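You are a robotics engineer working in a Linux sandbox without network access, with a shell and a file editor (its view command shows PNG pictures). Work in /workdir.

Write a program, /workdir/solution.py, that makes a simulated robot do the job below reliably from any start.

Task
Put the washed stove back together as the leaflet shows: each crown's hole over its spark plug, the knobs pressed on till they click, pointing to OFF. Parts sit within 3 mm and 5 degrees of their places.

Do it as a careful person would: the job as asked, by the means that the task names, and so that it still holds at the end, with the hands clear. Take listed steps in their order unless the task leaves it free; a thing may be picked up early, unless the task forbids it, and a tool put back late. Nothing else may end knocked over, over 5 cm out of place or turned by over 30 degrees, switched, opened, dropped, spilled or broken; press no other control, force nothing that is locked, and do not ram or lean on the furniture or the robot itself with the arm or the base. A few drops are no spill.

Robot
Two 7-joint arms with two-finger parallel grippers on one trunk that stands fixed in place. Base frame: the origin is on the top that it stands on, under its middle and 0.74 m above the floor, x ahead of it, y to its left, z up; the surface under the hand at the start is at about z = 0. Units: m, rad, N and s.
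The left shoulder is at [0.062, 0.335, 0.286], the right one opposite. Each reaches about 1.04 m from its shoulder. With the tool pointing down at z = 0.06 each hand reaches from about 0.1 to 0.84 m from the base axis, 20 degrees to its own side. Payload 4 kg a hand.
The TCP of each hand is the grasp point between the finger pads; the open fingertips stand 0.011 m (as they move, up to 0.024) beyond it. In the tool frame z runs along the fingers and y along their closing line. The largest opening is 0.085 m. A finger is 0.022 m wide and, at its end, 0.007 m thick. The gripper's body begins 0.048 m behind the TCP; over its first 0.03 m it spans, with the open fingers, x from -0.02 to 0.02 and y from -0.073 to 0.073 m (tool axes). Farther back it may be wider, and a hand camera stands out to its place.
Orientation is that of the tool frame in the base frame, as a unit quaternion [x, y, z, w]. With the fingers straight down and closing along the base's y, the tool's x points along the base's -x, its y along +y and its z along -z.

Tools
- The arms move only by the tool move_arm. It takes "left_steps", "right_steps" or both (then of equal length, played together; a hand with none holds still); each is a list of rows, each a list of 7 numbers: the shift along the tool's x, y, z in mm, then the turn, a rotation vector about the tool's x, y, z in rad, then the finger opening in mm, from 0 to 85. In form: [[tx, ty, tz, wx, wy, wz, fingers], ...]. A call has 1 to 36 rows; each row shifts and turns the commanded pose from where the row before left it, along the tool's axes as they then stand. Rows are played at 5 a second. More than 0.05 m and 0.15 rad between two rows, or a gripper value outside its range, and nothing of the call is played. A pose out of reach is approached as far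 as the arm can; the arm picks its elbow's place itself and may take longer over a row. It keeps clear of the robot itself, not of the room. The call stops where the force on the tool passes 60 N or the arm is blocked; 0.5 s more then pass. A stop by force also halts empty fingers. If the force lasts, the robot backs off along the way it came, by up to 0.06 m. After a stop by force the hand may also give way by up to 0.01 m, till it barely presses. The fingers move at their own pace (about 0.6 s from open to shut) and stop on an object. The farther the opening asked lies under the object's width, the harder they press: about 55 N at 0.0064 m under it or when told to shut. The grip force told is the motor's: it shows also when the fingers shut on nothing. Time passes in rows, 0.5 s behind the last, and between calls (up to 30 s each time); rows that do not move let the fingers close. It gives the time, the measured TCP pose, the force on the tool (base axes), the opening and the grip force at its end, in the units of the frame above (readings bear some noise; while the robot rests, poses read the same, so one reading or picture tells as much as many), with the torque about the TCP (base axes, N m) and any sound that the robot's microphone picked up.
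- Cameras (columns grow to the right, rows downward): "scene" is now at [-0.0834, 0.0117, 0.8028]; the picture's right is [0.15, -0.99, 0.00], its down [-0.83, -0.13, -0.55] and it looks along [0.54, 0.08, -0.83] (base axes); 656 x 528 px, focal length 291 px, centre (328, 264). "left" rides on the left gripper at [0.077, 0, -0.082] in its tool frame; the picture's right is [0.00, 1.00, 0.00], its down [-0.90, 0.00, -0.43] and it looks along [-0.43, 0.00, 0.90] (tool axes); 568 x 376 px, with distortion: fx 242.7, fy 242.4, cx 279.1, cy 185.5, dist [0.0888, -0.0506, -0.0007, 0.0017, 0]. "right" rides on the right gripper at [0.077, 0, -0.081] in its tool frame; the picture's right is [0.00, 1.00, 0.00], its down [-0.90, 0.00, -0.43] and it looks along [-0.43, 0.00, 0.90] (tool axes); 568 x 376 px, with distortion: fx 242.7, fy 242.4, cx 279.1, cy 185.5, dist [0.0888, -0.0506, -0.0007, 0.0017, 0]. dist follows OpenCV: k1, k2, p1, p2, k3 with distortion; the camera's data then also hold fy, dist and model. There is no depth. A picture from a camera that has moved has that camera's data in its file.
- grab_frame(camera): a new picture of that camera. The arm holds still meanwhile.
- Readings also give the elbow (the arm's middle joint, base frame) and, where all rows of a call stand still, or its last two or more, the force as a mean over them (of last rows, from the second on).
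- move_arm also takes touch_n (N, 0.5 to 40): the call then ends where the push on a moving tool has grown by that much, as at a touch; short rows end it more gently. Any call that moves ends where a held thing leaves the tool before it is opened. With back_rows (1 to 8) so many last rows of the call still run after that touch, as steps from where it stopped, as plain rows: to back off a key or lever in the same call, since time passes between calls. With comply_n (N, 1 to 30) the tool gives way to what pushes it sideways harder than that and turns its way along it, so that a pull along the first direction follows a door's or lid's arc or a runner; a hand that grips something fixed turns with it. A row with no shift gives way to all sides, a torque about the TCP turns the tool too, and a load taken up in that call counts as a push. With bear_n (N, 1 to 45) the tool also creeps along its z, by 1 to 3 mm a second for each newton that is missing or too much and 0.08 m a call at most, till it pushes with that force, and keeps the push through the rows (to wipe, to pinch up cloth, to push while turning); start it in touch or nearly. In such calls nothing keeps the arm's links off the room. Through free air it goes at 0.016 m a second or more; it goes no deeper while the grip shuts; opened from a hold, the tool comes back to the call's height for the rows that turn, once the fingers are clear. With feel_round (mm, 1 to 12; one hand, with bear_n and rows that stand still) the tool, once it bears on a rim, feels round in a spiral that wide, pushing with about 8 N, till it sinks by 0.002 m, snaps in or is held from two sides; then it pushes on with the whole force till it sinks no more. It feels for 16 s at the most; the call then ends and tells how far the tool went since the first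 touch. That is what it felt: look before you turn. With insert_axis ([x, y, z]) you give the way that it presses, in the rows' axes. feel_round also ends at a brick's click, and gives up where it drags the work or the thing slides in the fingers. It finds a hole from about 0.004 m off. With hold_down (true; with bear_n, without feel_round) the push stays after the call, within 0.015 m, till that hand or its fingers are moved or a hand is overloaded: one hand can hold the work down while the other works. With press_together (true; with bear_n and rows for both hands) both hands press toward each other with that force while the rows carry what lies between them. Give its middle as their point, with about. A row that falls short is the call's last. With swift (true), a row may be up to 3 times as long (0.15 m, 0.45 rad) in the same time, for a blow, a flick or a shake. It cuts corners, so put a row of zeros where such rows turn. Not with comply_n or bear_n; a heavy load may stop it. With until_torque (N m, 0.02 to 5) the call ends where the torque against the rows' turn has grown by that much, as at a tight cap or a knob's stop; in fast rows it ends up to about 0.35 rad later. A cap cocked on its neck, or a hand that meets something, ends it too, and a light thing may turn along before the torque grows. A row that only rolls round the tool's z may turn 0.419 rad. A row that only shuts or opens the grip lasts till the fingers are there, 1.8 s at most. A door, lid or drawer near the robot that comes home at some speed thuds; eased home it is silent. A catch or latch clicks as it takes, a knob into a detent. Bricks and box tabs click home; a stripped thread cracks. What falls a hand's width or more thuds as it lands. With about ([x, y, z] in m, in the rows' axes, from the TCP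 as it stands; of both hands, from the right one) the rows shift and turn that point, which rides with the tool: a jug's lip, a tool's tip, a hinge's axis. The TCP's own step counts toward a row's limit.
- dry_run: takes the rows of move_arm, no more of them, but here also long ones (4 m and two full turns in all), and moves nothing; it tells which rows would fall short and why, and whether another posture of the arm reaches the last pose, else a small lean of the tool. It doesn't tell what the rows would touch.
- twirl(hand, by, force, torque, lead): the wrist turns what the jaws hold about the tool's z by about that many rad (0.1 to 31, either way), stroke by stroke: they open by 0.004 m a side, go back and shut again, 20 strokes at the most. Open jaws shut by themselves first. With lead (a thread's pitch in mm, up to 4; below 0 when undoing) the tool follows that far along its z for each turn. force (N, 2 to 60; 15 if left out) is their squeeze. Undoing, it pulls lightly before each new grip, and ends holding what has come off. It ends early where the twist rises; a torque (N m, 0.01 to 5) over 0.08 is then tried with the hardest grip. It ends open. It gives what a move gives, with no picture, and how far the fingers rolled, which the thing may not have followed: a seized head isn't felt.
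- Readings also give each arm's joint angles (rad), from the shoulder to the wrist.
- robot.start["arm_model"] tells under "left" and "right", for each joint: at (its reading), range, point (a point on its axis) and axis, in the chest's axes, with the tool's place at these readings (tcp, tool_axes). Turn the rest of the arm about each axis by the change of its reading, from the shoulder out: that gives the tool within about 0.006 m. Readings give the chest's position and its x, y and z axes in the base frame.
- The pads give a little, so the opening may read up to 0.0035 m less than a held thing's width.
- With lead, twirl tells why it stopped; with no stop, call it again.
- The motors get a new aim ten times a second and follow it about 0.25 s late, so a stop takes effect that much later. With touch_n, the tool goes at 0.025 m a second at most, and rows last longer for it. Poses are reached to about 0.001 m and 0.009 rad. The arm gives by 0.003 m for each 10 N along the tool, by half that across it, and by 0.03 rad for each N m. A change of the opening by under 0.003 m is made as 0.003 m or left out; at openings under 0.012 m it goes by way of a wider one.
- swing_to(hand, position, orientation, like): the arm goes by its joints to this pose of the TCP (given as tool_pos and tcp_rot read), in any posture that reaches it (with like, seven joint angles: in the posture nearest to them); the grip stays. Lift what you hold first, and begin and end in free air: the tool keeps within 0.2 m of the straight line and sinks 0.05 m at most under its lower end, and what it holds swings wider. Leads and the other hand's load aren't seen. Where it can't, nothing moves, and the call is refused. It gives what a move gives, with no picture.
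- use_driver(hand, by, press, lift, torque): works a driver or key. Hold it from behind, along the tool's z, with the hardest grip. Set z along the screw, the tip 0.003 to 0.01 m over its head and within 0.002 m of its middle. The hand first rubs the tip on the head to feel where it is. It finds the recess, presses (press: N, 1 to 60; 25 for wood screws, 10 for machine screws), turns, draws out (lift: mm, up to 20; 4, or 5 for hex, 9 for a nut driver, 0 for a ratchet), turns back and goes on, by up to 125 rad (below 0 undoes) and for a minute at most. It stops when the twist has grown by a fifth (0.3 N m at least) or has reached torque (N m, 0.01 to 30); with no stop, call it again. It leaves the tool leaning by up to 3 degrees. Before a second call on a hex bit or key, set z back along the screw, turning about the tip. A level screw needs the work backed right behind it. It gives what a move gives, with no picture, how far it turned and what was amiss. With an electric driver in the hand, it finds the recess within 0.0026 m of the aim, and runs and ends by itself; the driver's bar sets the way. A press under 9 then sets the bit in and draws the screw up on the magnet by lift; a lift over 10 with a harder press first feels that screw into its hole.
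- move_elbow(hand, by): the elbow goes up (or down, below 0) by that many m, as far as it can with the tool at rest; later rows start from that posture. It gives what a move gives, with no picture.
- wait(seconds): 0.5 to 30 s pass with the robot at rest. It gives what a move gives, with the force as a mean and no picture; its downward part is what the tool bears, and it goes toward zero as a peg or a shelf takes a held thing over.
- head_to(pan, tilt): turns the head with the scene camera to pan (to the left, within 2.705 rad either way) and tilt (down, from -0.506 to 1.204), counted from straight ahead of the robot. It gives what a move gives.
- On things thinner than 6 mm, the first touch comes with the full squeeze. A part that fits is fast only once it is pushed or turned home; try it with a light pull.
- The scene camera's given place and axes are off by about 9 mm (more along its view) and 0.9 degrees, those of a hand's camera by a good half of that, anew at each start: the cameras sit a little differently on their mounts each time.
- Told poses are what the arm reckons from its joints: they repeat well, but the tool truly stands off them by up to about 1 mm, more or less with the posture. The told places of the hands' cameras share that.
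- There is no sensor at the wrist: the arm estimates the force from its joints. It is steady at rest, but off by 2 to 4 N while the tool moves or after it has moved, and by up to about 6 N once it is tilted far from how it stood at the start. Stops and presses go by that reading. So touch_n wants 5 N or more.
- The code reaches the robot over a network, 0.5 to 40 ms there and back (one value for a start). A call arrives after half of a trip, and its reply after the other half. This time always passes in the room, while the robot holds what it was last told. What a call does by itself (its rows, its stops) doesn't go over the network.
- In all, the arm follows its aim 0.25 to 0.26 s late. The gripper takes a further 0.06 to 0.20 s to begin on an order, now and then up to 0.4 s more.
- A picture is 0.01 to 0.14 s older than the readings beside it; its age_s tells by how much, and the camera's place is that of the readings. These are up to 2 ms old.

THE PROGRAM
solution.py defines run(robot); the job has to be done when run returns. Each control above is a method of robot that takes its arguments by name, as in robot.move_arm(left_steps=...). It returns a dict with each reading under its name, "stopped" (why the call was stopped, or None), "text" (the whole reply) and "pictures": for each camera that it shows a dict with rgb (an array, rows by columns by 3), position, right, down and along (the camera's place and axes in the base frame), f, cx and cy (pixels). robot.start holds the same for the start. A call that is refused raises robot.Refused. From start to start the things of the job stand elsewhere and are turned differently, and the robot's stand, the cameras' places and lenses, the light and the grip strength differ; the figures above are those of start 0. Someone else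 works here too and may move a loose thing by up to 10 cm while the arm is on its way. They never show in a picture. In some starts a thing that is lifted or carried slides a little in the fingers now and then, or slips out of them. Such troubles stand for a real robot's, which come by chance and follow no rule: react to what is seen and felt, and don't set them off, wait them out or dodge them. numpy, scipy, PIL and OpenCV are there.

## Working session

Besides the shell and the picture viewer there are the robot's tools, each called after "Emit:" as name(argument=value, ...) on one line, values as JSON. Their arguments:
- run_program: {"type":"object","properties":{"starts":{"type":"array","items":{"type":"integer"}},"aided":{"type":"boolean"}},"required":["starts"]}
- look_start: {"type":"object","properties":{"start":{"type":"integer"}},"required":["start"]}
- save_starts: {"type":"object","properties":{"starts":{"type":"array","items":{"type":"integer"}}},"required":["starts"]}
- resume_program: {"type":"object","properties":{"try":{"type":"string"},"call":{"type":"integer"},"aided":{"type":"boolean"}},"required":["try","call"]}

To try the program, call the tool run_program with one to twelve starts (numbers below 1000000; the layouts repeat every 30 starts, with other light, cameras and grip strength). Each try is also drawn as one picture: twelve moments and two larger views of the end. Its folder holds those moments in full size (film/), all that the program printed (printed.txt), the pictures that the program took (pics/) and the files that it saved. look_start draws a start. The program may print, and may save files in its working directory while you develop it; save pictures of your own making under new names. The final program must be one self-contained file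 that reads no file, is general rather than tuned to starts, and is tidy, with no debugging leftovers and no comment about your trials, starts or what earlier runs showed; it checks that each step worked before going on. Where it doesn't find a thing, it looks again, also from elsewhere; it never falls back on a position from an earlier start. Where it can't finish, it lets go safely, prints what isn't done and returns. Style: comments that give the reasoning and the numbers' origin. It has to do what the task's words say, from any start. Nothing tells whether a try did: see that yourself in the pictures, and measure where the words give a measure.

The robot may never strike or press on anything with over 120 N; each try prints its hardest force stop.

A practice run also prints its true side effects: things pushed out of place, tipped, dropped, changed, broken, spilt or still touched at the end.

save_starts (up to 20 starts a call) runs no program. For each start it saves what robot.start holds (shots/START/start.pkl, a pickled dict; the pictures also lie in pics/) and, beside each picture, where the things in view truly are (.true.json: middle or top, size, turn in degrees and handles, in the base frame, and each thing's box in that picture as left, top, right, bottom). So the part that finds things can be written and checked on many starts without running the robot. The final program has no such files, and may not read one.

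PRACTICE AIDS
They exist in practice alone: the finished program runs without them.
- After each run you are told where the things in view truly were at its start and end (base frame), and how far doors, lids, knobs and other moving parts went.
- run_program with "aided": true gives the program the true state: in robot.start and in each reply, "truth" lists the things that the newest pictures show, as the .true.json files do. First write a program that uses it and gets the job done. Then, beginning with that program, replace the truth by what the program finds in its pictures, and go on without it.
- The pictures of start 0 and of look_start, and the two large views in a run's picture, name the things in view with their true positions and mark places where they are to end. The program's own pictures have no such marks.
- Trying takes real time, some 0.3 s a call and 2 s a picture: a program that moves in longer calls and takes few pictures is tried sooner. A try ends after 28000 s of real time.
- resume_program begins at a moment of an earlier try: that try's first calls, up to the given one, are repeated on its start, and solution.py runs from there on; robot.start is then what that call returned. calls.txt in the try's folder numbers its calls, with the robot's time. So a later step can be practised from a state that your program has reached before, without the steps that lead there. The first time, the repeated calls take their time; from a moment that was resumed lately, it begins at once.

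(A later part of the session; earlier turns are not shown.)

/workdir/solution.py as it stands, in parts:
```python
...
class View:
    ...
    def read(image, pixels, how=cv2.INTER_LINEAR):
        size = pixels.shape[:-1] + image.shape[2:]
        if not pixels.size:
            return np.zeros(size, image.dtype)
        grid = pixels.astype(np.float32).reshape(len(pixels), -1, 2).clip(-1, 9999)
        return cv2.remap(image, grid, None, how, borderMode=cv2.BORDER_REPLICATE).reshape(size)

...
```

View /workdir/runs/021_start1237/film.png

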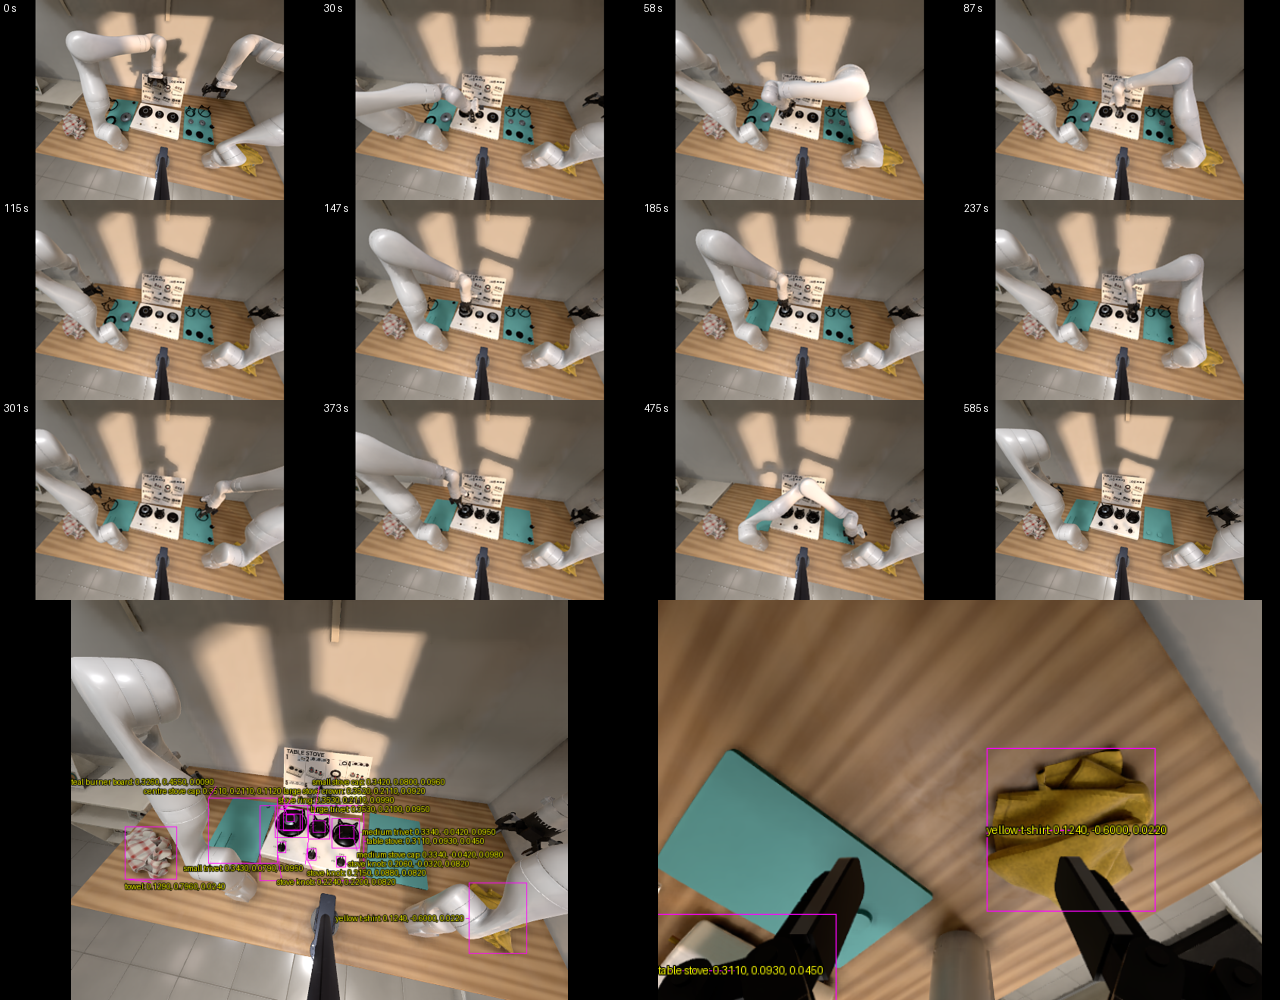

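Emit:
run_program(starts=[150,3001,6003,90006,1210,45011,333013,5116,8117,600018,71420,930022])

```text
start 150: the program ran to its end; ended at 461 s after 251 calls; force stops 0; side effects: none; picture: runs/022_start150/film.png
truly, at the start (base frame, m): table stove middle [0.365, 0.093, 0.045], turned -89.0 degrees; stove ring middle [0.288, 0.546, 0.019], turned -94.0 degrees; large stove crown middle [0.334, 0.411, 0.027], turned -19.0 degrees; centre stove cap middle [0.512, 0.38, 0.018], turned -94.0 degrees; large trivet middle [0.512, 0.583, 0.035], turned -42.0 degrees; small stove crown middle [0.342, -0.175, 0.019], turned 62.0 degrees; small stove cap middle [0.267, -0.195, 0.018], turned -94.0 degrees; small trivet middle [0.476, -0.219, 0.037], turned -109.0 degrees; medium stove crown middle [0.333, -0.296, 0.02], turned -97.0 degrees; medium stove cap middle [0.261, -0.285, 0.018], turned -94.0 degrees; medium trivet middle [0.464, -0.348, 0.037], turned -74.0 degrees; stove knob middle [0.159, 0.369, 0.014], turned 164.0 degrees; stove knob middle [0.342, -0.404, 0.022], turned -67.0 degrees; stove knob middle [0.257, -0.398, 0.022], turned -178.0 degrees; teal trivet board middle [0.371, -0.282, 0.009], turned -94.0 degrees; stove leaflet middle [0.625, 0.097, 0.133], turned -89.0 degrees
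truly, at the end (base frame, m): table stove middle [0.365, 0.093, 0.045], turned -89.0 degrees; stove ring middle [0.396, 0.214, 0.099], turned -153.0 degrees; large stove crown middle [0.395, 0.214, 0.092], turned -49.0 degrees; centre stove cap middle [0.396, 0.213, 0.112], turned -168.0 degrees; large trivet middle [0.395, 0.213, 0.095], turned -89.0 degrees; small stove crown middle [0.397, 0.081, 0.084], turned 41.0 degrees; small stove cap middle [0.398, 0.082, 0.096], turned -93.0 degrees; small trivet middle [0.398, 0.081, 0.095], turned -89.0 degrees; medium stove crown middle [0.399, -0.039, 0.085], turned -19.0 degrees; medium stove cap middle [0.399, -0.04, 0.098], turned -63.0 degrees; medium trivet middle [0.399, -0.04, 0.095], turned 1.0 degrees; stove knob middle [0.271, -0.042, 0.082], turned -89.0 degrees; stove knob middle [0.267, 0.211, 0.082], turned -89.0 degrees; stove knob middle [0.269, 0.079, 0.082], turned -88.0 degrees; yellow t-shirt middle [0.173, -0.6, 0.022], its own corners (two of the hem, then the upper outer ends) [[0.224, -0.577, 0.003], [0.169, -0.606, 0.002], [0.141, -0.538, 0.001], [0.217, -0.715, 0.001]], the middle of its top edge [0.128, -0.635, 0.002], 22% lying open; teal burner board middle [0.383, 0.474, 0.009], turned -94.0 degrees
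the stove is put together

start 3001: the program ran to its end; ended at 438 s after 249 calls; force stops 0; side effects: none; picture: runs/022_start3001/film.png
truly, at the start (base frame, m): table stove middle [0.377, 0.092, 0.045], turned -89.0 degrees; stove ring middle [0.285, 0.516, 0.019], turned -90.0 degrees; large stove crown middle [0.34, 0.384, 0.027], turned -15.0 degrees; centre stove cap middle [0.52, 0.365, 0.018], turned -90.0 degrees; large trivet middle [0.478, 0.574, 0.037], turned -49.0 degrees; small stove crown middle [0.229, -0.405, 0.011], turned 127.0 degrees; small stove cap middle [0.275, -0.19, 0.018], turned -90.0 degrees; small trivet middle [0.485, -0.2, 0.037], turned -105.0 degrees; medium stove crown middle [0.365, -0.275, 0.02], turned 60.0 degrees; medium stove cap middle [0.275, -0.28, 0.018], turned -90.0 degrees; medium trivet middle [0.492, -0.363, 0.037], turned -104.0 degrees; stove knob middle [0.15, 0.386, 0.014], turned -160.0 degrees; stove knob middle [0.159, -0.236, 0.014], turned -9.0 degrees; stove knob middle [0.341, -0.358, 0.022], turned 5.0 degrees; teal trivet board middle [0.385, -0.27, 0.009], turned -90.0 degrees; stove leaflet middle [0.64, 0.09, 0.133], turned -90.0 degrees
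truly, at the end (base frame, m): table stove middle [0.377, 0.092, 0.045], turned -89.0 degrees; stove ring middle [0.408, 0.213, 0.099], turned -150.0 degrees; large stove crown middle [0.407, 0.213, 0.092], turned -50.0 degrees; centre stove cap middle [0.408, 0.213, 0.112], turned -179.0 degrees; large trivet middle [0.407, 0.213, 0.095], turned -89.0 degrees; small stove crown middle [0.409, 0.08, 0.084], turned 41.0 degrees; small stove cap middle [0.41, 0.081, 0.096], turned -96.0 degrees; small trivet middle [0.41, 0.081, 0.095], turned -89.0 degrees; medium stove crown middle [0.411, -0.041, 0.085], turned -19.0 degrees; medium stove cap middle [0.411, -0.041, 0.098], turned -61.0 degrees; medium trivet middle [0.411, -0.041, 0.095], turned -89.0 degrees; stove knob middle [0.279, 0.21, 0.082], turned -89.0 degrees; stove knob middle [0.283, -0.043, 0.082], turned -89.0 degrees; stove knob middle [0.281, 0.078, 0.082], turned -90.0 degrees; yellow t-shirt middle [0.174, -0.6, 0.022], its own corners (two of the hem, then the upper outer ends) [[0.224, -0.576, 0.003], [0.169, -0.606, 0.002], [0.141, -0.538, 0.001], [0.217, -0.715, 0.001]], the middle of its top edge [0.128, -0.635, 0.002], 22% lying open; teal burner board middle [0.385, 0.45, 0.009], turned -90.0 degrees
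the stove is put together

start 6003: the program ran to its end; ended at 485 s after 261 calls; force stops 0; side effects: none; picture: runs/022_start6003/film.png
truly, at the start (base frame, m): table stove middle [0.371, 0.095, 0.045], turned -87.0 degrees; stove ring middle [0.285, 0.516, 0.019], turned -90.0 degrees; large stove crown middle [0.34, 0.384, 0.027], turned -15.0 degrees; centre stove cap middle [0.52, 0.365, 0.018], turned -90.0 degrees; large trivet middle [0.476, 0.587, 0.036], turned -136.0 degrees; small stove crown middle [0.346, -0.178, 0.019], turned -16.0 degrees; small stove cap middle [0.267, -0.189, 0.018], turned -88.0 degrees; small trivet middle [0.478, -0.193, 0.037], turned -103.0 degrees; medium stove crown middle [0.36, -0.271, 0.02], turned 62.0 degrees; medium stove cap middle [0.27, -0.279, 0.018], turned -88.0 degrees; medium trivet middle [0.515, -0.355, 0.036], turned -60.0 degrees; stove knob middle [0.141, 0.375, 0.014], turned -147.0 degrees; stove knob middle [0.381, -0.367, 0.022], turned -102.0 degrees; stove knob middle [0.235, -0.37, 0.022], turned -72.0 degrees; stove leaflet middle [0.64, 0.096, 0.133], turned -90.0 degrees; teal trivet board middle [0.38, -0.266, 0.009], turned -88.0 degrees
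truly, at the end (base frame, m): table stove middle [0.371, 0.095, 0.045], turned -87.0 degrees; stove ring middle [0.397, 0.217, 0.099], turned -148.0 degrees; large stove crown middle [0.398, 0.217, 0.092], turned -48.0 degrees; centre stove cap middle [0.399, 0.217, 0.112], turned 153.0 degrees; large trivet middle [0.397, 0.217, 0.095], turned -177.0 degrees; small stove crown middle [0.404, 0.084, 0.084], turned 43.0 degrees; small stove cap middle [0.405, 0.085, 0.096], turned -85.0 degrees; small trivet middle [0.404, 0.085, 0.095], turned -87.0 degrees; medium stove crown middle [0.411, -0.037, 0.085], turned -17.0 degrees; medium stove cap middle [0.41, -0.037, 0.098], turned -26.0 degrees; medium trivet middle [0.41, -0.036, 0.095], turned 3.0 degrees; stove knob middle [0.269, 0.21, 0.082], turned -86.0 degrees; stove knob middle [0.282, -0.043, 0.082], turned -87.0 degrees; stove knob middle [0.276, 0.078, 0.082], turned -87.0 degrees; yellow t-shirt middle [0.174, -0.6, 0.022], its own corners (two of the hem, then the upper outer ends) [[0.224, -0.576, 0.003], [0.169, -0.606, 0.002], [0.141, -0.538, 0.001], [0.217, -0.715, 0.001]], the middle of its top edge [0.128, -0.635, 0.002], 22% lying open; teal burner board middle [0.385, 0.45, 0.009], turned -90.0 degrees
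the stove is put together

start 90006: the program ran to its end; ended at 450 s after 257 calls; force stops 0; side effects: none; picture: runs/022_start90006/film.png
truly, at the start (base frame, m): table stove middle [0.356, 0.088, 0.045], turned -93.0 degrees; stove ring middle [0.269, 0.519, 0.019], turned -82.0 degrees; large stove crown middle [0.342, 0.396, 0.027], turned -7.0 degrees; centre stove cap middle [0.523, 0.403, 0.018], turned -82.0 degrees; large trivet middle [0.525, 0.574, 0.035], turned -103.0 degrees; small stove crown middle [0.365, -0.19, 0.019], turned -110.0 degrees; small stove cap middle [0.275, -0.19, 0.018], turned -90.0 degrees; small trivet middle [0.485, -0.2, 0.037], turned -105.0 degrees; medium stove crown middle [0.365, -0.275, 0.02], turned 60.0 degrees; medium stove cap middle [0.275, -0.28, 0.018], turned -90.0 degrees; medium trivet middle [0.496, -0.374, 0.037], turned 179.0 degrees; stove knob middle [0.227, 0.365, 0.022], turned -116.0 degrees; stove knob middle [0.376, -0.407, 0.018], turned -132.0 degrees; stove knob middle [0.235, -0.383, 0.022], turned 3.0 degrees; stove leaflet middle [0.64, 0.09, 0.133], turned -90.0 degrees; teal trivet board middle [0.385, -0.27, 0.009], turned -90.0 degrees
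truly, at the end (base frame, m): table stove middle [0.356, 0.088, 0.045], turned -93.0 degrees; stove ring middle [0.394, 0.205, 0.099], turned -145.0 degrees; large stove crown middle [0.395, 0.207, 0.092], turned -53.0 degrees; centre stove cap middle [0.395, 0.206, 0.112], turned -114.0 degrees; large trivet middle [0.395, 0.207, 0.095], turned 178.0 degrees; small stove crown middle [0.388, 0.074, 0.084], turned 37.0 degrees; small stove cap middle [0.388, 0.076, 0.096], turned -80.0 degrees; small trivet middle [0.388, 0.074, 0.095], turned -93.0 degrees; medium stove cap middle [0.382, -0.046, 0.098], turned -63.0 degrees; medium trivet middle [0.382, -0.047, 0.095], turned -93.0 degrees; stove knob middle [0.26, 0.081, 0.082], turned -93.0 degrees; stove knob middle [0.266, 0.212, 0.082], turned -93.0 degrees; stove knob middle [0.254, -0.04, 0.082], turned -93.0 degrees; yellow t-shirt middle [0.174, -0.6, 0.022], its own corners (two of the hem, then the upper outer ends) [[0.224, -0.576, 0.003], [0.169, -0.606, 0.002], [0.141, -0.538, 0.001], [0.217, -0.715, 0.001]], the middle of its top edge [0.128, -0.635, 0.002], 22% lying open; teal burner board middle [0.377, 0.468, 0.009], turned -82.0 degrees; towel middle [0.179, 0.796, 0.024], its own corners [[0.228, 0.734, 0.02], [0.117, 0.678, 0.004], [0.186, 0.742, 0.064], [0.291, 0.967, 0.001]], 24% lying open
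the stove is put together

start 1210: the program ran to its end; ended at 464 s after 253 calls; force stops 0; side effects: none; picture: runs/022_start1210/film.png
truly, at the start (base frame, m): table stove middle [0.32, 0.147, 0.045], turned -89.0 degrees; stove ring middle [0.23, 0.571, 0.019], turned -89.0 degrees; large stove crown middle [0.288, 0.441, 0.027], turned -14.0 degrees; centre stove cap middle [0.468, 0.425, 0.018], turned -89.0 degrees; large trivet middle [0.496, 0.574, 0.036], turned 45.0 degrees; small stove crown middle [0.316, -0.133, 0.019], turned -63.0 degrees; small stove cap middle [0.214, -0.14, 0.018], turned -92.0 degrees; small trivet middle [0.423, -0.159, 0.037], turned -107.0 degrees; medium stove crown middle [0.3, -0.229, 0.02], turned 58.0 degrees; medium stove cap middle [0.21, -0.23, 0.018], turned -92.0 degrees; medium trivet middle [0.45, -0.331, 0.036], turned 54.0 degrees; stove knob middle [0.052, 0.419, 0.014], turned 68.0 degrees; stove knob middle [0.325, -0.311, 0.022], turned -99.0 degrees; stove knob middle [0.201, -0.299, 0.022], turned 3.0 degrees; stove leaflet middle [0.589, 0.142, 0.133], turned -92.0 degrees; teal trivet board middle [0.321, -0.225, 0.009], turned -92.0 degrees
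truly, at the end (base frame, m): table stove middle [0.32, 0.147, 0.045], turned -89.0 degrees; stove ring middle [0.349, 0.267, 0.099], turned -145.0 degrees; large stove crown middle [0.349, 0.267, 0.092], turned -48.0 degrees; centre stove cap middle [0.349, 0.268, 0.112], turned 167.0 degrees; large trivet middle [0.35, 0.268, 0.095], turned 2.0 degrees; small stove crown middle [0.353, 0.136, 0.084], turned 42.0 degrees; small stove cap middle [0.354, 0.136, 0.096], turned -121.0 degrees; small trivet middle [0.353, 0.136, 0.095], turned -89.0 degrees; medium stove crown middle [0.356, 0.015, 0.085], turned -19.0 degrees; medium stove cap middle [0.357, 0.015, 0.098], turned -76.0 degrees; medium trivet middle [0.355, 0.015, 0.095], turned 91.0 degrees; stove knob middle [0.225, 0.133, 0.082], turned -89.0 degrees; stove knob middle [0.221, 0.265, 0.082], turned -88.0 degrees; stove knob middle [0.228, 0.012, 0.082], turned -88.0 degrees; teal burner board middle [0.332, 0.507, 0.009], turned -89.0 degrees; yellow t-shirt middle [0.123, -0.55, 0.022], its own corners (two of the hem, then the upper outer ends) [[0.174, -0.527, 0.003], [0.119, -0.556, 0.002], [0.091, -0.488, 0.001], [0.167, -0.665, 0.001]], the middle of its top edge [0.078, -0.585, 0.002], 22% lying open
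the stove is put together

start 45011: the program ran to its end; ended at 481 s after 273 calls; force stops 0; side effects: none; picture: runs/022_start45011/film.png
truly, at the start (base frame, m): table stove middle [0.35, 0.091, 0.045], turned -89.0 degrees; stove ring middle [0.296, 0.533, 0.019], turned -89.0 degrees; large stove crown middle [0.354, 0.402, 0.027], turned -14.0 degrees; centre stove cap middle [0.534, 0.386, 0.018], turned -89.0 degrees; large trivet middle [0.52, 0.587, 0.035], turned -82.0 degrees; small stove crown middle [0.365, -0.19, 0.019], turned -110.0 degrees; small stove cap middle [0.275, -0.19, 0.018], turned -90.0 degrees; small trivet middle [0.485, -0.2, 0.037], turned -105.0 degrees; medium stove crown middle [0.365, -0.275, 0.02], turned 60.0 degrees; medium stove cap middle [0.275, -0.28, 0.018], turned -90.0 degrees; medium trivet middle [0.521, -0.37, 0.035], turned 153.0 degrees; stove knob middle [0.259, 0.391, 0.022], turned -64.0 degrees; stove knob middle [0.399, -0.389, 0.022], turned 25.0 degrees; stove knob middle [0.24, -0.394, 0.022], turned -12.0 degrees; stove leaflet middle [0.624, 0.09, 0.133], turned -88.0 degrees; teal trivet board middle [0.385, -0.27, 0.009], turned -90.0 degrees
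truly, at the end (base frame, m): table stove middle [0.35, 0.091, 0.045], turned -89.0 degrees; stove ring middle [0.38, 0.212, 0.099], turned -147.0 degrees; large stove crown middle [0.38, 0.213, 0.092], turned -48.0 degrees; centre stove cap middle [0.381, 0.213, 0.112], turned -178.0 degrees; large trivet middle [0.379, 0.21, 0.095], turned -179.0 degrees; small stove crown middle [0.383, 0.08, 0.084], turned 42.0 degrees; small stove cap middle [0.384, 0.081, 0.096], turned -102.0 degrees; small trivet middle [0.382, 0.08, 0.095], turned -88.0 degrees; medium stove crown middle [0.386, -0.041, 0.085], turned -19.0 degrees; medium stove cap middle [0.386, -0.041, 0.098], turned -59.0 degrees; medium trivet middle [0.386, -0.041, 0.095], turned -179.0 degrees; stove knob middle [0.251, 0.209, 0.082], turned -88.0 degrees; stove knob middle [0.255, 0.077, 0.082], turned -88.0 degrees; stove knob middle [0.257, -0.044, 0.082], turned -90.0 degrees; yellow t-shirt middle [0.174, -0.6, 0.022], its own corners (two of the hem, then the upper outer ends) [[0.224, -0.576, 0.003], [0.169, -0.606, 0.002], [0.141, -0.538, 0.001], [0.217, -0.715, 0.001]], the middle of its top edge [0.128, -0.635, 0.002], 22% lying open; teal burner board middle [0.398, 0.469, 0.009], turned -89.0 degrees
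small cap: it slipped out of the fingers
large trivet: it slipped out of the fingers
the stove is put together

start 333013: the program ran to its end; ended at 516 s after 280 calls; force stops 0; side effects: none; picture: runs/022_start333013/film.png
truly, at the start (base frame, m): table stove middle [0.375, 0.09, 0.045], turned -90.0 degrees; stove ring middle [0.289, 0.535, 0.019], turned -93.0 degrees; large stove crown middle [0.311, 0.39, 0.027], turned 80.0 degrees; centre stove cap middle [0.515, 0.37, 0.018], turned -93.0 degrees; large trivet middle [0.516, 0.493, 0.037], turned -77.0 degrees; small stove crown middle [0.35, -0.159, 0.019], turned -176.0 degrees; small stove cap middle [0.275, -0.19, 0.018], turned -90.0 degrees; small trivet middle [0.485, -0.2, 0.037], turned -105.0 degrees; medium stove crown middle [0.365, -0.275, 0.02], turned 60.0 degrees; medium stove cap middle [0.275, -0.28, 0.018], turned -90.0 degrees; medium trivet middle [0.5, -0.341, 0.037], turned 79.0 degrees; stove knob middle [0.207, 0.398, 0.019], turned -86.0 degrees; stove knob middle [0.355, -0.36, 0.022], turned -125.0 degrees; stove knob middle [0.27, -0.407, 0.018], turned -42.0 degrees; stove leaflet middle [0.642, 0.096, 0.133], turned -88.0 degrees; teal trivet board middle [0.385, -0.27, 0.009], turned -90.0 degrees
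truly, at the end (base frame, m): table stove middle [0.375, 0.09, 0.045], turned -90.0 degrees; stove ring middle [0.408, 0.211, 0.099], turned -154.0 degrees; large stove crown middle [0.407, 0.211, 0.092], turned -51.0 degrees; centre stove cap middle [0.407, 0.21, 0.112], turned 176.0 degrees; large trivet middle [0.407, 0.21, 0.095], turned -180.0 degrees; small stove crown middle [0.407, 0.078, 0.084], turned 39.0 degrees; small stove cap middle [0.407, 0.079, 0.096], turned -90.0 degrees; small trivet middle [0.408, 0.078, 0.095], turned -90.0 degrees; medium stove crown middle [0.408, -0.043, 0.085], turned -20.0 degrees; medium stove cap middle [0.408, -0.043, 0.098], turned -60.0 degrees; medium trivet middle [0.408, -0.042, 0.095], turned 90.0 degrees; stove knob middle [0.279, 0.21, 0.082], turned -90.0 degrees; stove knob middle [0.279, -0.043, 0.082], turned -90.0 degrees; stove knob middle [0.279, 0.078, 0.082], turned -90.0 degrees; yellow t-shirt middle [0.173, -0.6, 0.022], its own corners (two of the hem, then the upper outer ends) [[0.224, -0.577, 0.003], [0.169, -0.606, 0.002], [0.141, -0.538, 0.001], [0.217, -0.715, 0.001]], the middle of its top edge [0.128, -0.635, 0.002], 22% lying open; teal burner board middle [0.385, 0.463, 0.009], turned -93.0 degrees
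medium cap: it slipped out of the fingers
medium trivet: it slipped out of the fingers
the stove is put together

start 5116: the program ran to its end; ended at 464 s after 267 calls; force stops 0; side effects: none; picture: runs/022_start5116/film.png
truly, at the start (base frame, m): table stove middle [0.369, 0.093, 0.045], turned -89.0 degrees; stove ring middle [0.309, 0.542, 0.019], turned -94.0 degrees; large stove crown middle [0.355, 0.407, 0.027], turned -19.0 degrees; centre stove cap middle [0.533, 0.375, 0.018], turned -94.0 degrees; large trivet middle [0.544, 0.5, 0.037], turned -13.0 degrees; small stove crown middle [0.21, -0.157, 0.011], turned 176.0 degrees; small stove cap middle [0.275, -0.19, 0.018], turned -90.0 degrees; small trivet middle [0.485, -0.2, 0.037], turned -105.0 degrees; medium stove crown middle [0.365, -0.275, 0.02], turned 60.0 degrees; medium stove cap middle [0.275, -0.28, 0.018], turned -90.0 degrees; medium trivet middle [0.482, -0.33, 0.037], turned -70.0 degrees; stove knob middle [0.178, 0.406, 0.014], turned -124.0 degrees; stove knob middle [0.37, -0.206, 0.022], turned -180.0 degrees; stove knob middle [0.294, -0.408, 0.018], turned 170.0 degrees; teal trivet board middle [0.385, -0.27, 0.009], turned -90.0 degrees; stove leaflet middle [0.638, 0.097, 0.133], turned -91.0 degrees
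truly, at the end (base frame, m): table stove middle [0.369, 0.093, 0.045], turned -89.0 degrees; stove ring middle [0.398, 0.214, 0.099], turned -164.0 degrees; large stove crown middle [0.399, 0.213, 0.092], turned -48.0 degrees; centre stove cap middle [0.4, 0.213, 0.112], turned 162.0 degrees; large trivet middle [0.399, 0.214, 0.095], turned -89.0 degrees; small stove crown middle [0.402, 0.082, 0.084], turned 41.0 degrees; small stove cap middle [0.401, 0.083, 0.096], turned -85.0 degrees; small trivet middle [0.402, 0.083, 0.095], turned -89.0 degrees; medium stove crown middle [0.404, -0.039, 0.085], turned -19.0 degrees; medium stove cap middle [0.404, -0.039, 0.098], turned -59.0 degrees; medium trivet middle [0.403, -0.039, 0.095], turned 1.0 degrees; stove knob middle [0.271, 0.212, 0.082], turned -89.0 degrees; stove knob middle [0.273, 0.08, 0.082], turned -89.0 degrees; stove knob middle [0.275, -0.041, 0.082], turned -89.0 degrees; yellow t-shirt middle [0.174, -0.6, 0.022], its own corners (two of the hem, then the upper outer ends) [[0.224, -0.576, 0.003], [0.169, -0.606, 0.002], [0.141, -0.538, 0.001], [0.217, -0.715, 0.001]], the middle of its top edge [0.128, -0.635, 0.002], 22% lying open; teal burner board middle [0.404, 0.469, 0.009], turned -94.0 degrees
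ring: it slipped out of the fingers
the stove is put together

start 8117: the program ran to its end; ended at 636 s after 322 calls; force stops 0; side effects: none; picture: runs/022_start8117/film.png
truly, at the start (base frame, m): table stove middle [0.275, 0.14, 0.045], turned -90.0 degrees; stove ring middle [0.191, 0.579, 0.019], turned -92.0 degrees; large stove crown middle [0.242, 0.445, 0.027], turned -17.0 degrees; centre stove cap middle [0.421, 0.421, 0.018], turned -92.0 degrees; large trivet middle [0.469, 0.575, 0.035], turned -131.0 degrees; small stove crown middle [0.245, -0.11, 0.019], turned 23.0 degrees; small stove cap middle [0.175, -0.14, 0.018], turned -90.0 degrees; small trivet middle [0.417, -0.15, 0.037], turned 166.0 degrees; medium stove crown middle [0.265, -0.225, 0.02], turned 60.0 degrees; medium stove cap middle [0.175, -0.23, 0.018], turned -90.0 degrees; medium trivet middle [0.414, -0.347, 0.035], turned 7.0 degrees; stove knob middle [0.0, 0.43, 0.014], turned -142.0 degrees; stove knob middle [0.255, -0.31, 0.022], turned -125.0 degrees; stove knob middle [0.147, -0.344, 0.022], turned -85.0 degrees; stove leaflet middle [0.533, 0.151, 0.133], turned -91.0 degrees; teal trivet board middle [0.285, -0.22, 0.009], turned -90.0 degrees
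truly, at the end (base frame, m): table stove middle [0.275, 0.14, 0.045], turned -90.0 degrees; stove ring middle [0.307, 0.261, 0.099], turned 178.0 degrees; large stove crown middle [0.307, 0.261, 0.092], turned -50.0 degrees; centre stove cap middle [0.308, 0.261, 0.112], turned 164.0 degrees; large trivet middle [0.307, 0.261, 0.095], turned -180.0 degrees; small stove crown middle [0.307, 0.129, 0.084], turned 40.0 degrees; small stove cap middle [0.308, 0.129, 0.096], turned -90.0 degrees; small trivet middle [0.308, 0.129, 0.095], turned -180.0 degrees; medium stove cap middle [0.308, 0.007, 0.098], turned -21.0 degrees; medium trivet middle [0.307, 0.008, 0.095], turned 90.0 degrees; stove knob middle [0.179, 0.128, 0.082], turned -90.0 degrees; stove knob middle [0.179, 0.007, 0.082], turned -90.0 degrees; stove knob middle [0.179, 0.26, 0.082], turned -90.0 degrees; teal burner board middle [0.289, 0.51, 0.009], turned -92.0 degrees; yellow t-shirt middle [0.073, -0.55, 0.022], its own corners (two of the hem, then the upper outer ends) [[0.124, -0.527, 0.003], [0.069, -0.556, 0.002], [0.041, -0.488, 0.001], [0.117, -0.665, 0.001]], the middle of its top edge [0.028, -0.585, 0.002], 22% lying open; towel middle [0.079, 0.846, 0.024], its own corners [[0.128, 0.784, 0.02], [0.017, 0.728, 0.004], [0.086, 0.792, 0.064], [0.191, 1.017, 0.001]], 24% lying open
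medium cap: it slipped out of the fingers
large trivet: it slipped out of the fingers
knob: it slipped out of the fingers
the stove is put together

start 600018: the program ran to its end; ended at 574 s after 298 calls; force stops 0; side effects: none; picture: runs/022_start600018/film.png
truly, at the start (base frame, m): table stove middle [0.325, 0.148, 0.045], turned -91.0 degrees; stove ring middle [0.23, 0.569, 0.019], turned -91.0 degrees; large stove crown middle [0.283, 0.436, 0.027], turned -16.0 degrees; centre stove cap middle [0.463, 0.414, 0.018], turned -91.0 degrees; large trivet middle [0.412, 0.542, 0.037], turned -81.0 degrees; small stove crown middle [0.333, -0.16, 0.019], turned -178.0 degrees; small stove cap middle [0.213, -0.156, 0.018], turned -91.0 degrees; small trivet middle [0.443, -0.159, 0.037], turned 83.0 degrees; medium stove crown middle [0.328, -0.249, 0.02], turned -76.0 degrees; medium stove cap middle [0.211, -0.246, 0.018], turned -91.0 degrees; medium trivet middle [0.465, -0.353, 0.035], turned -97.0 degrees; stove knob middle [0.028, 0.42, 0.014], turned -105.0 degrees; stove knob middle [0.289, -0.328, 0.022], turned -126.0 degrees; stove knob middle [0.17, -0.345, 0.022], turned 116.0 degrees; stove leaflet middle [0.594, 0.128, 0.133], turned -90.0 degrees; teal trivet board middle [0.321, -0.239, 0.009], turned -91.0 degrees
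truly, at the end (base frame, m): table stove middle [0.325, 0.148, 0.045], turned -91.0 degrees; stove ring middle [0.361, 0.266, 0.099], turned -151.0 degrees; large stove crown middle [0.36, 0.267, 0.092], turned -51.0 degrees; centre stove cap middle [0.359, 0.267, 0.112], turned 163.0 degrees; large trivet middle [0.36, 0.268, 0.095], turned 179.0 degrees; small stove crown middle [0.356, 0.136, 0.084], turned 39.0 degrees; small stove cap middle [0.356, 0.136, 0.096], turned -33.0 degrees; small trivet middle [0.358, 0.135, 0.095], turned 88.0 degrees; medium stove crown middle [0.354, 0.015, 0.085], turned -21.0 degrees; medium stove cap middle [0.355, 0.015, 0.098], turned -78.0 degrees; medium trivet middle [0.355, 0.015, 0.095], turned -92.0 degrees; stove knob middle [0.226, 0.018, 0.082], turned -91.0 degrees; stove knob middle [0.229, 0.139, 0.082], turned -91.0 degrees; stove knob middle [0.232, 0.271, 0.082], turned -91.0 degrees; teal burner board middle [0.329, 0.502, 0.009], turned -91.0 degrees; yellow t-shirt middle [0.123, -0.55, 0.022], its own corners (two of the hem, then the upper outer ends) [[0.174, -0.526, 0.003], [0.119, -0.556, 0.002], [0.091, -0.488, 0.001], [0.167, -0.665, 0.001]], the middle of its top edge [0.078, -0.585, 0.002], 22% lying open
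large trivet: it isn't where it was
the stove is put together

start 71420: the program ran to its end; ended at 492 s after 274 calls; force stops 0; side effects: none; picture: runs/022_start71420/film.png
truly, at the start (base frame, m): table stove middle [0.324, 0.189, 0.045], turned -87.0 degrees; stove ring middle [0.253, 0.624, 0.019], turned -90.0 degrees; large stove crown middle [0.307, 0.491, 0.027], turned -15.0 degrees; centre stove cap middle [0.487, 0.471, 0.018], turned -90.0 degrees; large trivet middle [0.49, 0.63, 0.036], turned -138.0 degrees; small stove crown middle [0.329, -0.068, 0.019], turned 83.0 degrees; small stove cap middle [0.225, -0.09, 0.018], turned -90.0 degrees; small trivet middle [0.435, -0.1, 0.037], turned -105.0 degrees; medium stove crown middle [0.315, -0.175, 0.02], turned 60.0 degrees; medium stove cap middle [0.225, -0.18, 0.018], turned -90.0 degrees; medium trivet middle [0.432, -0.23, 0.037], turned -70.0 degrees; stove knob middle [0.218, -0.254, 0.022], turned 69.0 degrees; stove knob middle [0.16, -0.211, 0.019], turned -89.0 degrees; stove leaflet middle [0.59, 0.19, 0.133], turned -90.0 degrees; teal trivet board middle [0.335, -0.17, 0.009], turned -90.0 degrees; teal burner board middle [0.353, 0.557, 0.009], turned -90.0 degrees
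truly, at the end (base frame, m): table stove middle [0.324, 0.189, 0.045], turned -87.0 degrees; stove ring middle [0.349, 0.31, 0.099], turned -146.0 degrees; large stove crown middle [0.349, 0.31, 0.092], turned -47.0 degrees; centre stove cap middle [0.349, 0.309, 0.112], turned 168.0 degrees; large trivet middle [0.35, 0.311, 0.095], turned -177.0 degrees; small stove crown middle [0.356, 0.18, 0.084], turned 42.0 degrees; small stove cap middle [0.356, 0.181, 0.096], turned -87.0 degrees; small trivet middle [0.356, 0.179, 0.095], turned -87.0 degrees; medium stove crown middle [0.363, 0.057, 0.085], turned -17.0 degrees; medium stove cap middle [0.363, 0.058, 0.098], turned -88.0 degrees; medium trivet middle [0.363, 0.058, 0.095], turned 3.0 degrees; stove knob middle [0.235, 0.051, 0.082], turned -87.0 degrees; stove knob middle [0.222, 0.304, 0.082], turned -87.0 degrees; stove knob middle [0.228, 0.172, 0.082], turned -87.0 degrees; teal burner board middle [0.353, 0.557, 0.009], turned -90.0 degrees; yellow t-shirt middle [0.123, -0.5, 0.022], its own corners (two of the hem, then the upper outer ends) [[0.174, -0.476, 0.003], [0.119, -0.506, 0.002], [0.091, -0.438, 0.001], [0.167, -0.615, 0.001]], the middle of its top edge [0.078, -0.535, 0.002], 22% lying open
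the stove is put together

start 930022: the program ran to its end; ended at 523 s after 282 calls; force stops 0; side effects: none; picture: runs/022_start930022/film.png
truly, at the start (base frame, m): table stove middle [0.284, 0.085, 0.045], turned -89.0 degrees; stove ring middle [0.185, 0.516, 0.019], turned -90.0 degrees; large stove crown middle [0.24, 0.384, 0.027], turned -15.0 degrees; centre stove cap middle [0.42, 0.365, 0.018], turned -90.0 degrees; large trivet middle [0.462, 0.527, 0.035], turned -15.0 degrees; small stove crown middle [0.263, -0.178, 0.019], turned 32.0 degrees; small stove cap middle [0.175, -0.19, 0.018], turned -90.0 degrees; small trivet middle [0.385, -0.2, 0.037], turned -105.0 degrees; medium stove crown middle [0.265, -0.275, 0.02], turned 60.0 degrees; medium stove cap middle [0.175, -0.28, 0.018], turned -90.0 degrees; medium trivet middle [0.442, -0.384, 0.034], turned 75.0 degrees; stove knob middle [0.145, 0.375, 0.022], turned -65.0 degrees; stove knob middle [0.266, -0.406, 0.019], turned -10.0 degrees; stove leaflet middle [0.54, 0.09, 0.133], turned -90.0 degrees; teal trivet board middle [0.285, -0.27, 0.009], turned -90.0 degrees
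truly, at the end (base frame, m): table stove middle [0.284, 0.085, 0.045], turned -89.0 degrees; stove ring middle [0.316, 0.205, 0.099], turned -165.0 degrees; large stove crown middle [0.315, 0.205, 0.092], turned -49.0 degrees; centre stove cap middle [0.316, 0.205, 0.112], turned 166.0 degrees; large trivet middle [0.315, 0.205, 0.095], turned -89.0 degrees; small stove crown middle [0.317, 0.074, 0.084], turned 41.0 degrees; small stove cap middle [0.316, 0.074, 0.096], turned -90.0 degrees; small trivet middle [0.317, 0.073, 0.095], turned -89.0 degrees; medium stove crown middle [0.318, -0.048, 0.085], turned -20.0 degrees; medium stove cap middle [0.318, -0.048, 0.098], turned -75.0 degrees; medium trivet middle [0.318, -0.047, 0.095], turned 90.0 degrees; stove knob middle [0.188, 0.072, 0.082], turned -89.0 degrees; stove knob middle [0.187, 0.204, 0.082], turned -89.0 degrees; stove knob middle [0.19, -0.049, 0.082], turned -89.0 degrees; teal burner board middle [0.285, 0.45, 0.009], turned -90.0 degrees; yellow t-shirt middle [0.073, -0.6, 0.022], its own corners (two of the hem, then the upper outer ends) [[0.124, -0.577, 0.003], [0.069, -0.606, 0.002], [0.041, -0.538, 0.001], [0.117, -0.715, 0.001]], the middle of its top edge [0.028, -0.635, 0.002], 22% lying open
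medium crown: the two looks at it disagree
the stove is put together
```

```bash
cd /workdir; python3 - <<'E'
s=open('dev/end021.py').read()
new='''150 365 93 -89|396 214 0|395 214 -49|396 213 0|395 213 -89|397 81 41|398 82 0|398 81 -89|399 -39 -19|399 -40 0|399 -40 1|267 211 -89|269 79 -88|271 -42 -89
3001 377 92 -89|408 213 0|407 213 -50|408 213 0|407 213 -89|409 80 41|410 81 0|410 81 -89|411 -41 -19|411 -41 0|411 -41 -89|279 210 -89|281 78 -90|283 -43 -89
6003 371 95 -87|397 217 0|398 217 -48|399 217 0|397 217 -177|404 84 43|405 85 0|404 85 -87|411 -37 -17|410 -37 0|410 -36 3|269 210 -86|276 78 -87|282 -43 -87
90006 356 88 -93|394 205 0|395 207 -53|395 206 0|395 207 178|388 74 37|388 76 0|388 74 -93|-|382 -46 0|382 -47 -93|266 212 -93|260 81 -93|254 -40 -93
1210 320 147 -89|349 267 0|349 267 -48|349 268 0|350 268 2|353 136 42|354 136 0|353 136 -89|356 15 -19|357 15 0|355 15 91|221 265 -88|225 133 -89|228 12 -88
45011 350 91 -89|380 212 0|380 213 -48|381 213 0|379 210 -179|383 80 42|384 81 0|382 80 -88|386 -41 -19|386 -41 0|386 -41 -179|251 209 -88|255 77 -88|257 -44 -90
333013 375 90 -90|408 211 0|407 211 -51|407 210 0|407 210 -180|407 78 39|407 79 0|408 78 -90|408 -43 -20|408 -43 0|408 -42 90|279 210 -90|279 78 -90|279 -43 -90
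5116 369 93 -89|398 214 0|399 213 -48|400 213 0|399 214 -89|402 82 41|401 83 0|402 83 -89|404 -39 -19|404 -39 0|403 -39 1|271 212 -89|273 80 -89|275 -41 -89
8117 275 140 -90|307 261 0|307 261 -50|308 261 0|307 261 -180|307 129 40|308 129 0|308 129 -180|-|308 7 0|307 8 90|179 260 -90|179 128 -90|179 7 -90
600018 325 148 -91|361 266 0|360 267 -51|359 267 0|360 268 179|356 136 39|356 136 0|358 135 88|354 15 -21|355 15 0|355 15 -92|232 271 -91|229 139 -91|226 18 -91
71420 324 189 -87|349 310 0|349 310 -47|349 309 0|350 311 -177|356 180 42|356 181 0|356 179 -87|363 57 -17|363 58 0|363 58 3|222 304 -87|228 172 -87|235 51 -87
930022 284 85 -89|316 205 0|315 205 -49|316 205 0|315 205 -89|317 74 41|316 74 0|317 73 -89|318 -48 -20|318 -48 0|318 -47 90|187 204 -89|188 72 -89|190 -49 -89'''
a=s.index("D='''")+5; b=s.index("'''",a); exec(s[:a]+new+s[b:])
E
cat runs/02[12]_start*/printed.txt | sed 's/.*: //' | sort | uniq -c; grep -l slipped runs/02[12]_start*/printed.txt | wc -l; cmp solution.py dev/solution_021.py && cmp solution.py runs/022_start150/solution.py && echo unchanged; grep -c -E "HARNESS|pickle|open\(" solution.py; ls runs/022_start45011/pics | tail -6
```

```text
150 worst 1.0 mm (Ccap) worst 1 deg
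3001 worst 0.9 mm (ring) worst 1 deg
6003 worst 2.1 mm (Ccap) worst 1 deg
90006 worst 1.7 mm (Scap) worst 1 deg
1210 worst 2.4 mm (Mcap) worst 1 deg
45011 worst 2.1 mm (Scap) worst 1 deg
333013 worst 1.2 mm (ring) worst 1 deg
5116 worst 1.5 mm (Scap) worst 1 deg
8117 worst 1.2 mm (Striv) worst 0 deg
600018 worst 2.1 mm (ring) worst 1 deg
71420 worst 2.5 mm (Scap) worst 1 deg
930022 worst 1.9 mm (ring) worst 1 deg
      3 it isn't where it was
     14 it slipped out of the fingers
     24 the stove is put together
      2 the two looks at it disagree
8
unchanged
0
308_left.json
308_left.png
310_left.json
310_left.png
312_left.json
312_left.png
```

```bash
cd /workdir; python3 - <<'E'
from PIL import Image
import glob
rows=[]
for r in ('022_start45011','022_start8117'):
    f=sorted(glob.glob(f'runs/{r}/pics/*.png'))[-3:]; rows.append([Image.open(x) for x in f])
W,H=rows[0][0].size; m=Image.new('RGB',(3*W,2*H))
for j,row in enumerate(rows):
    for i,im in enumerate(row): m.paste(im,(i*W,j*H))
m.save('m.png')
E
```

```text
(no output)
```

View /workdir/m.png

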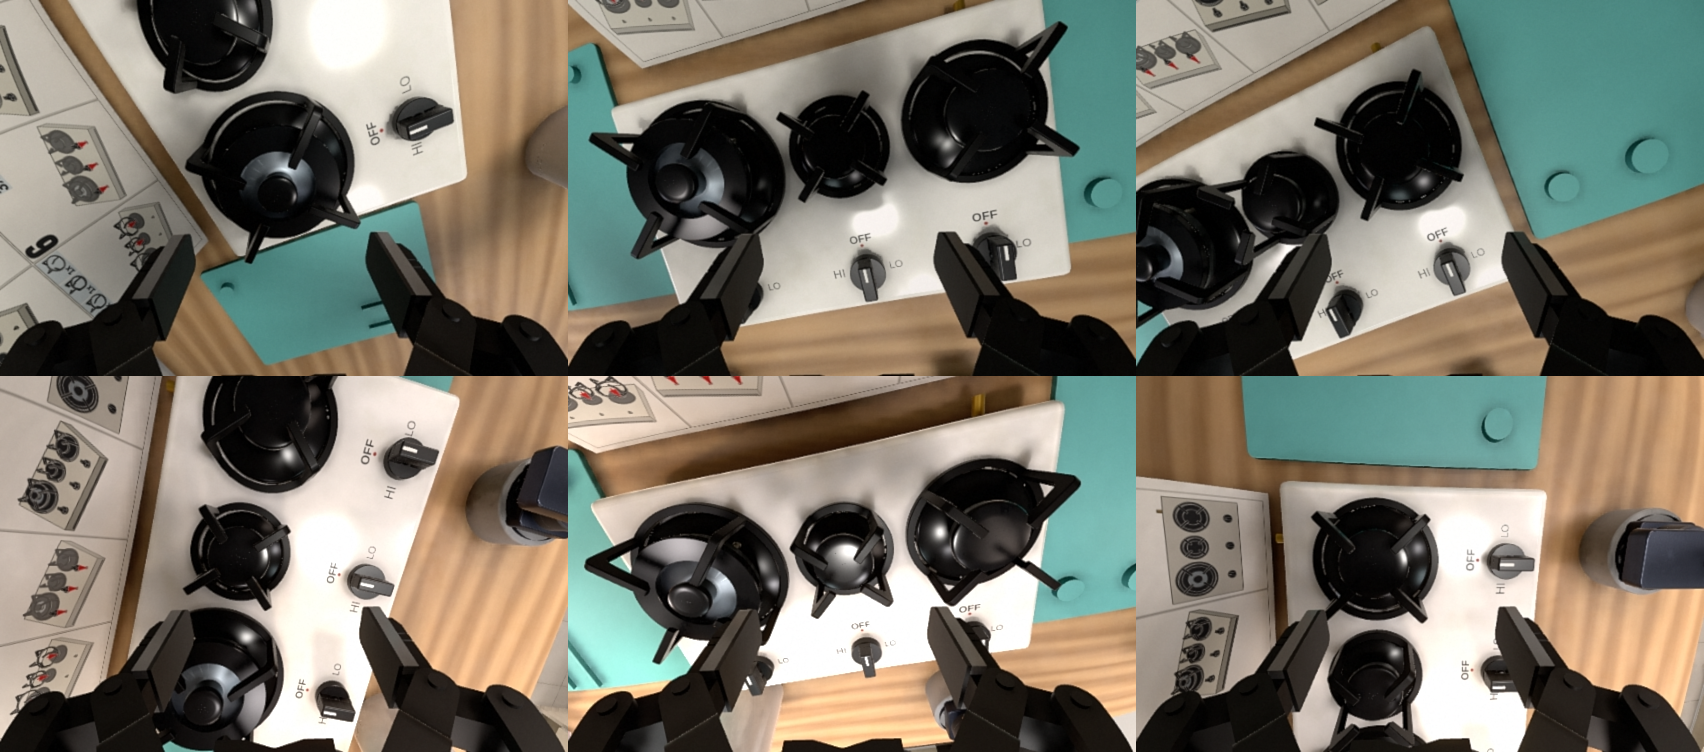

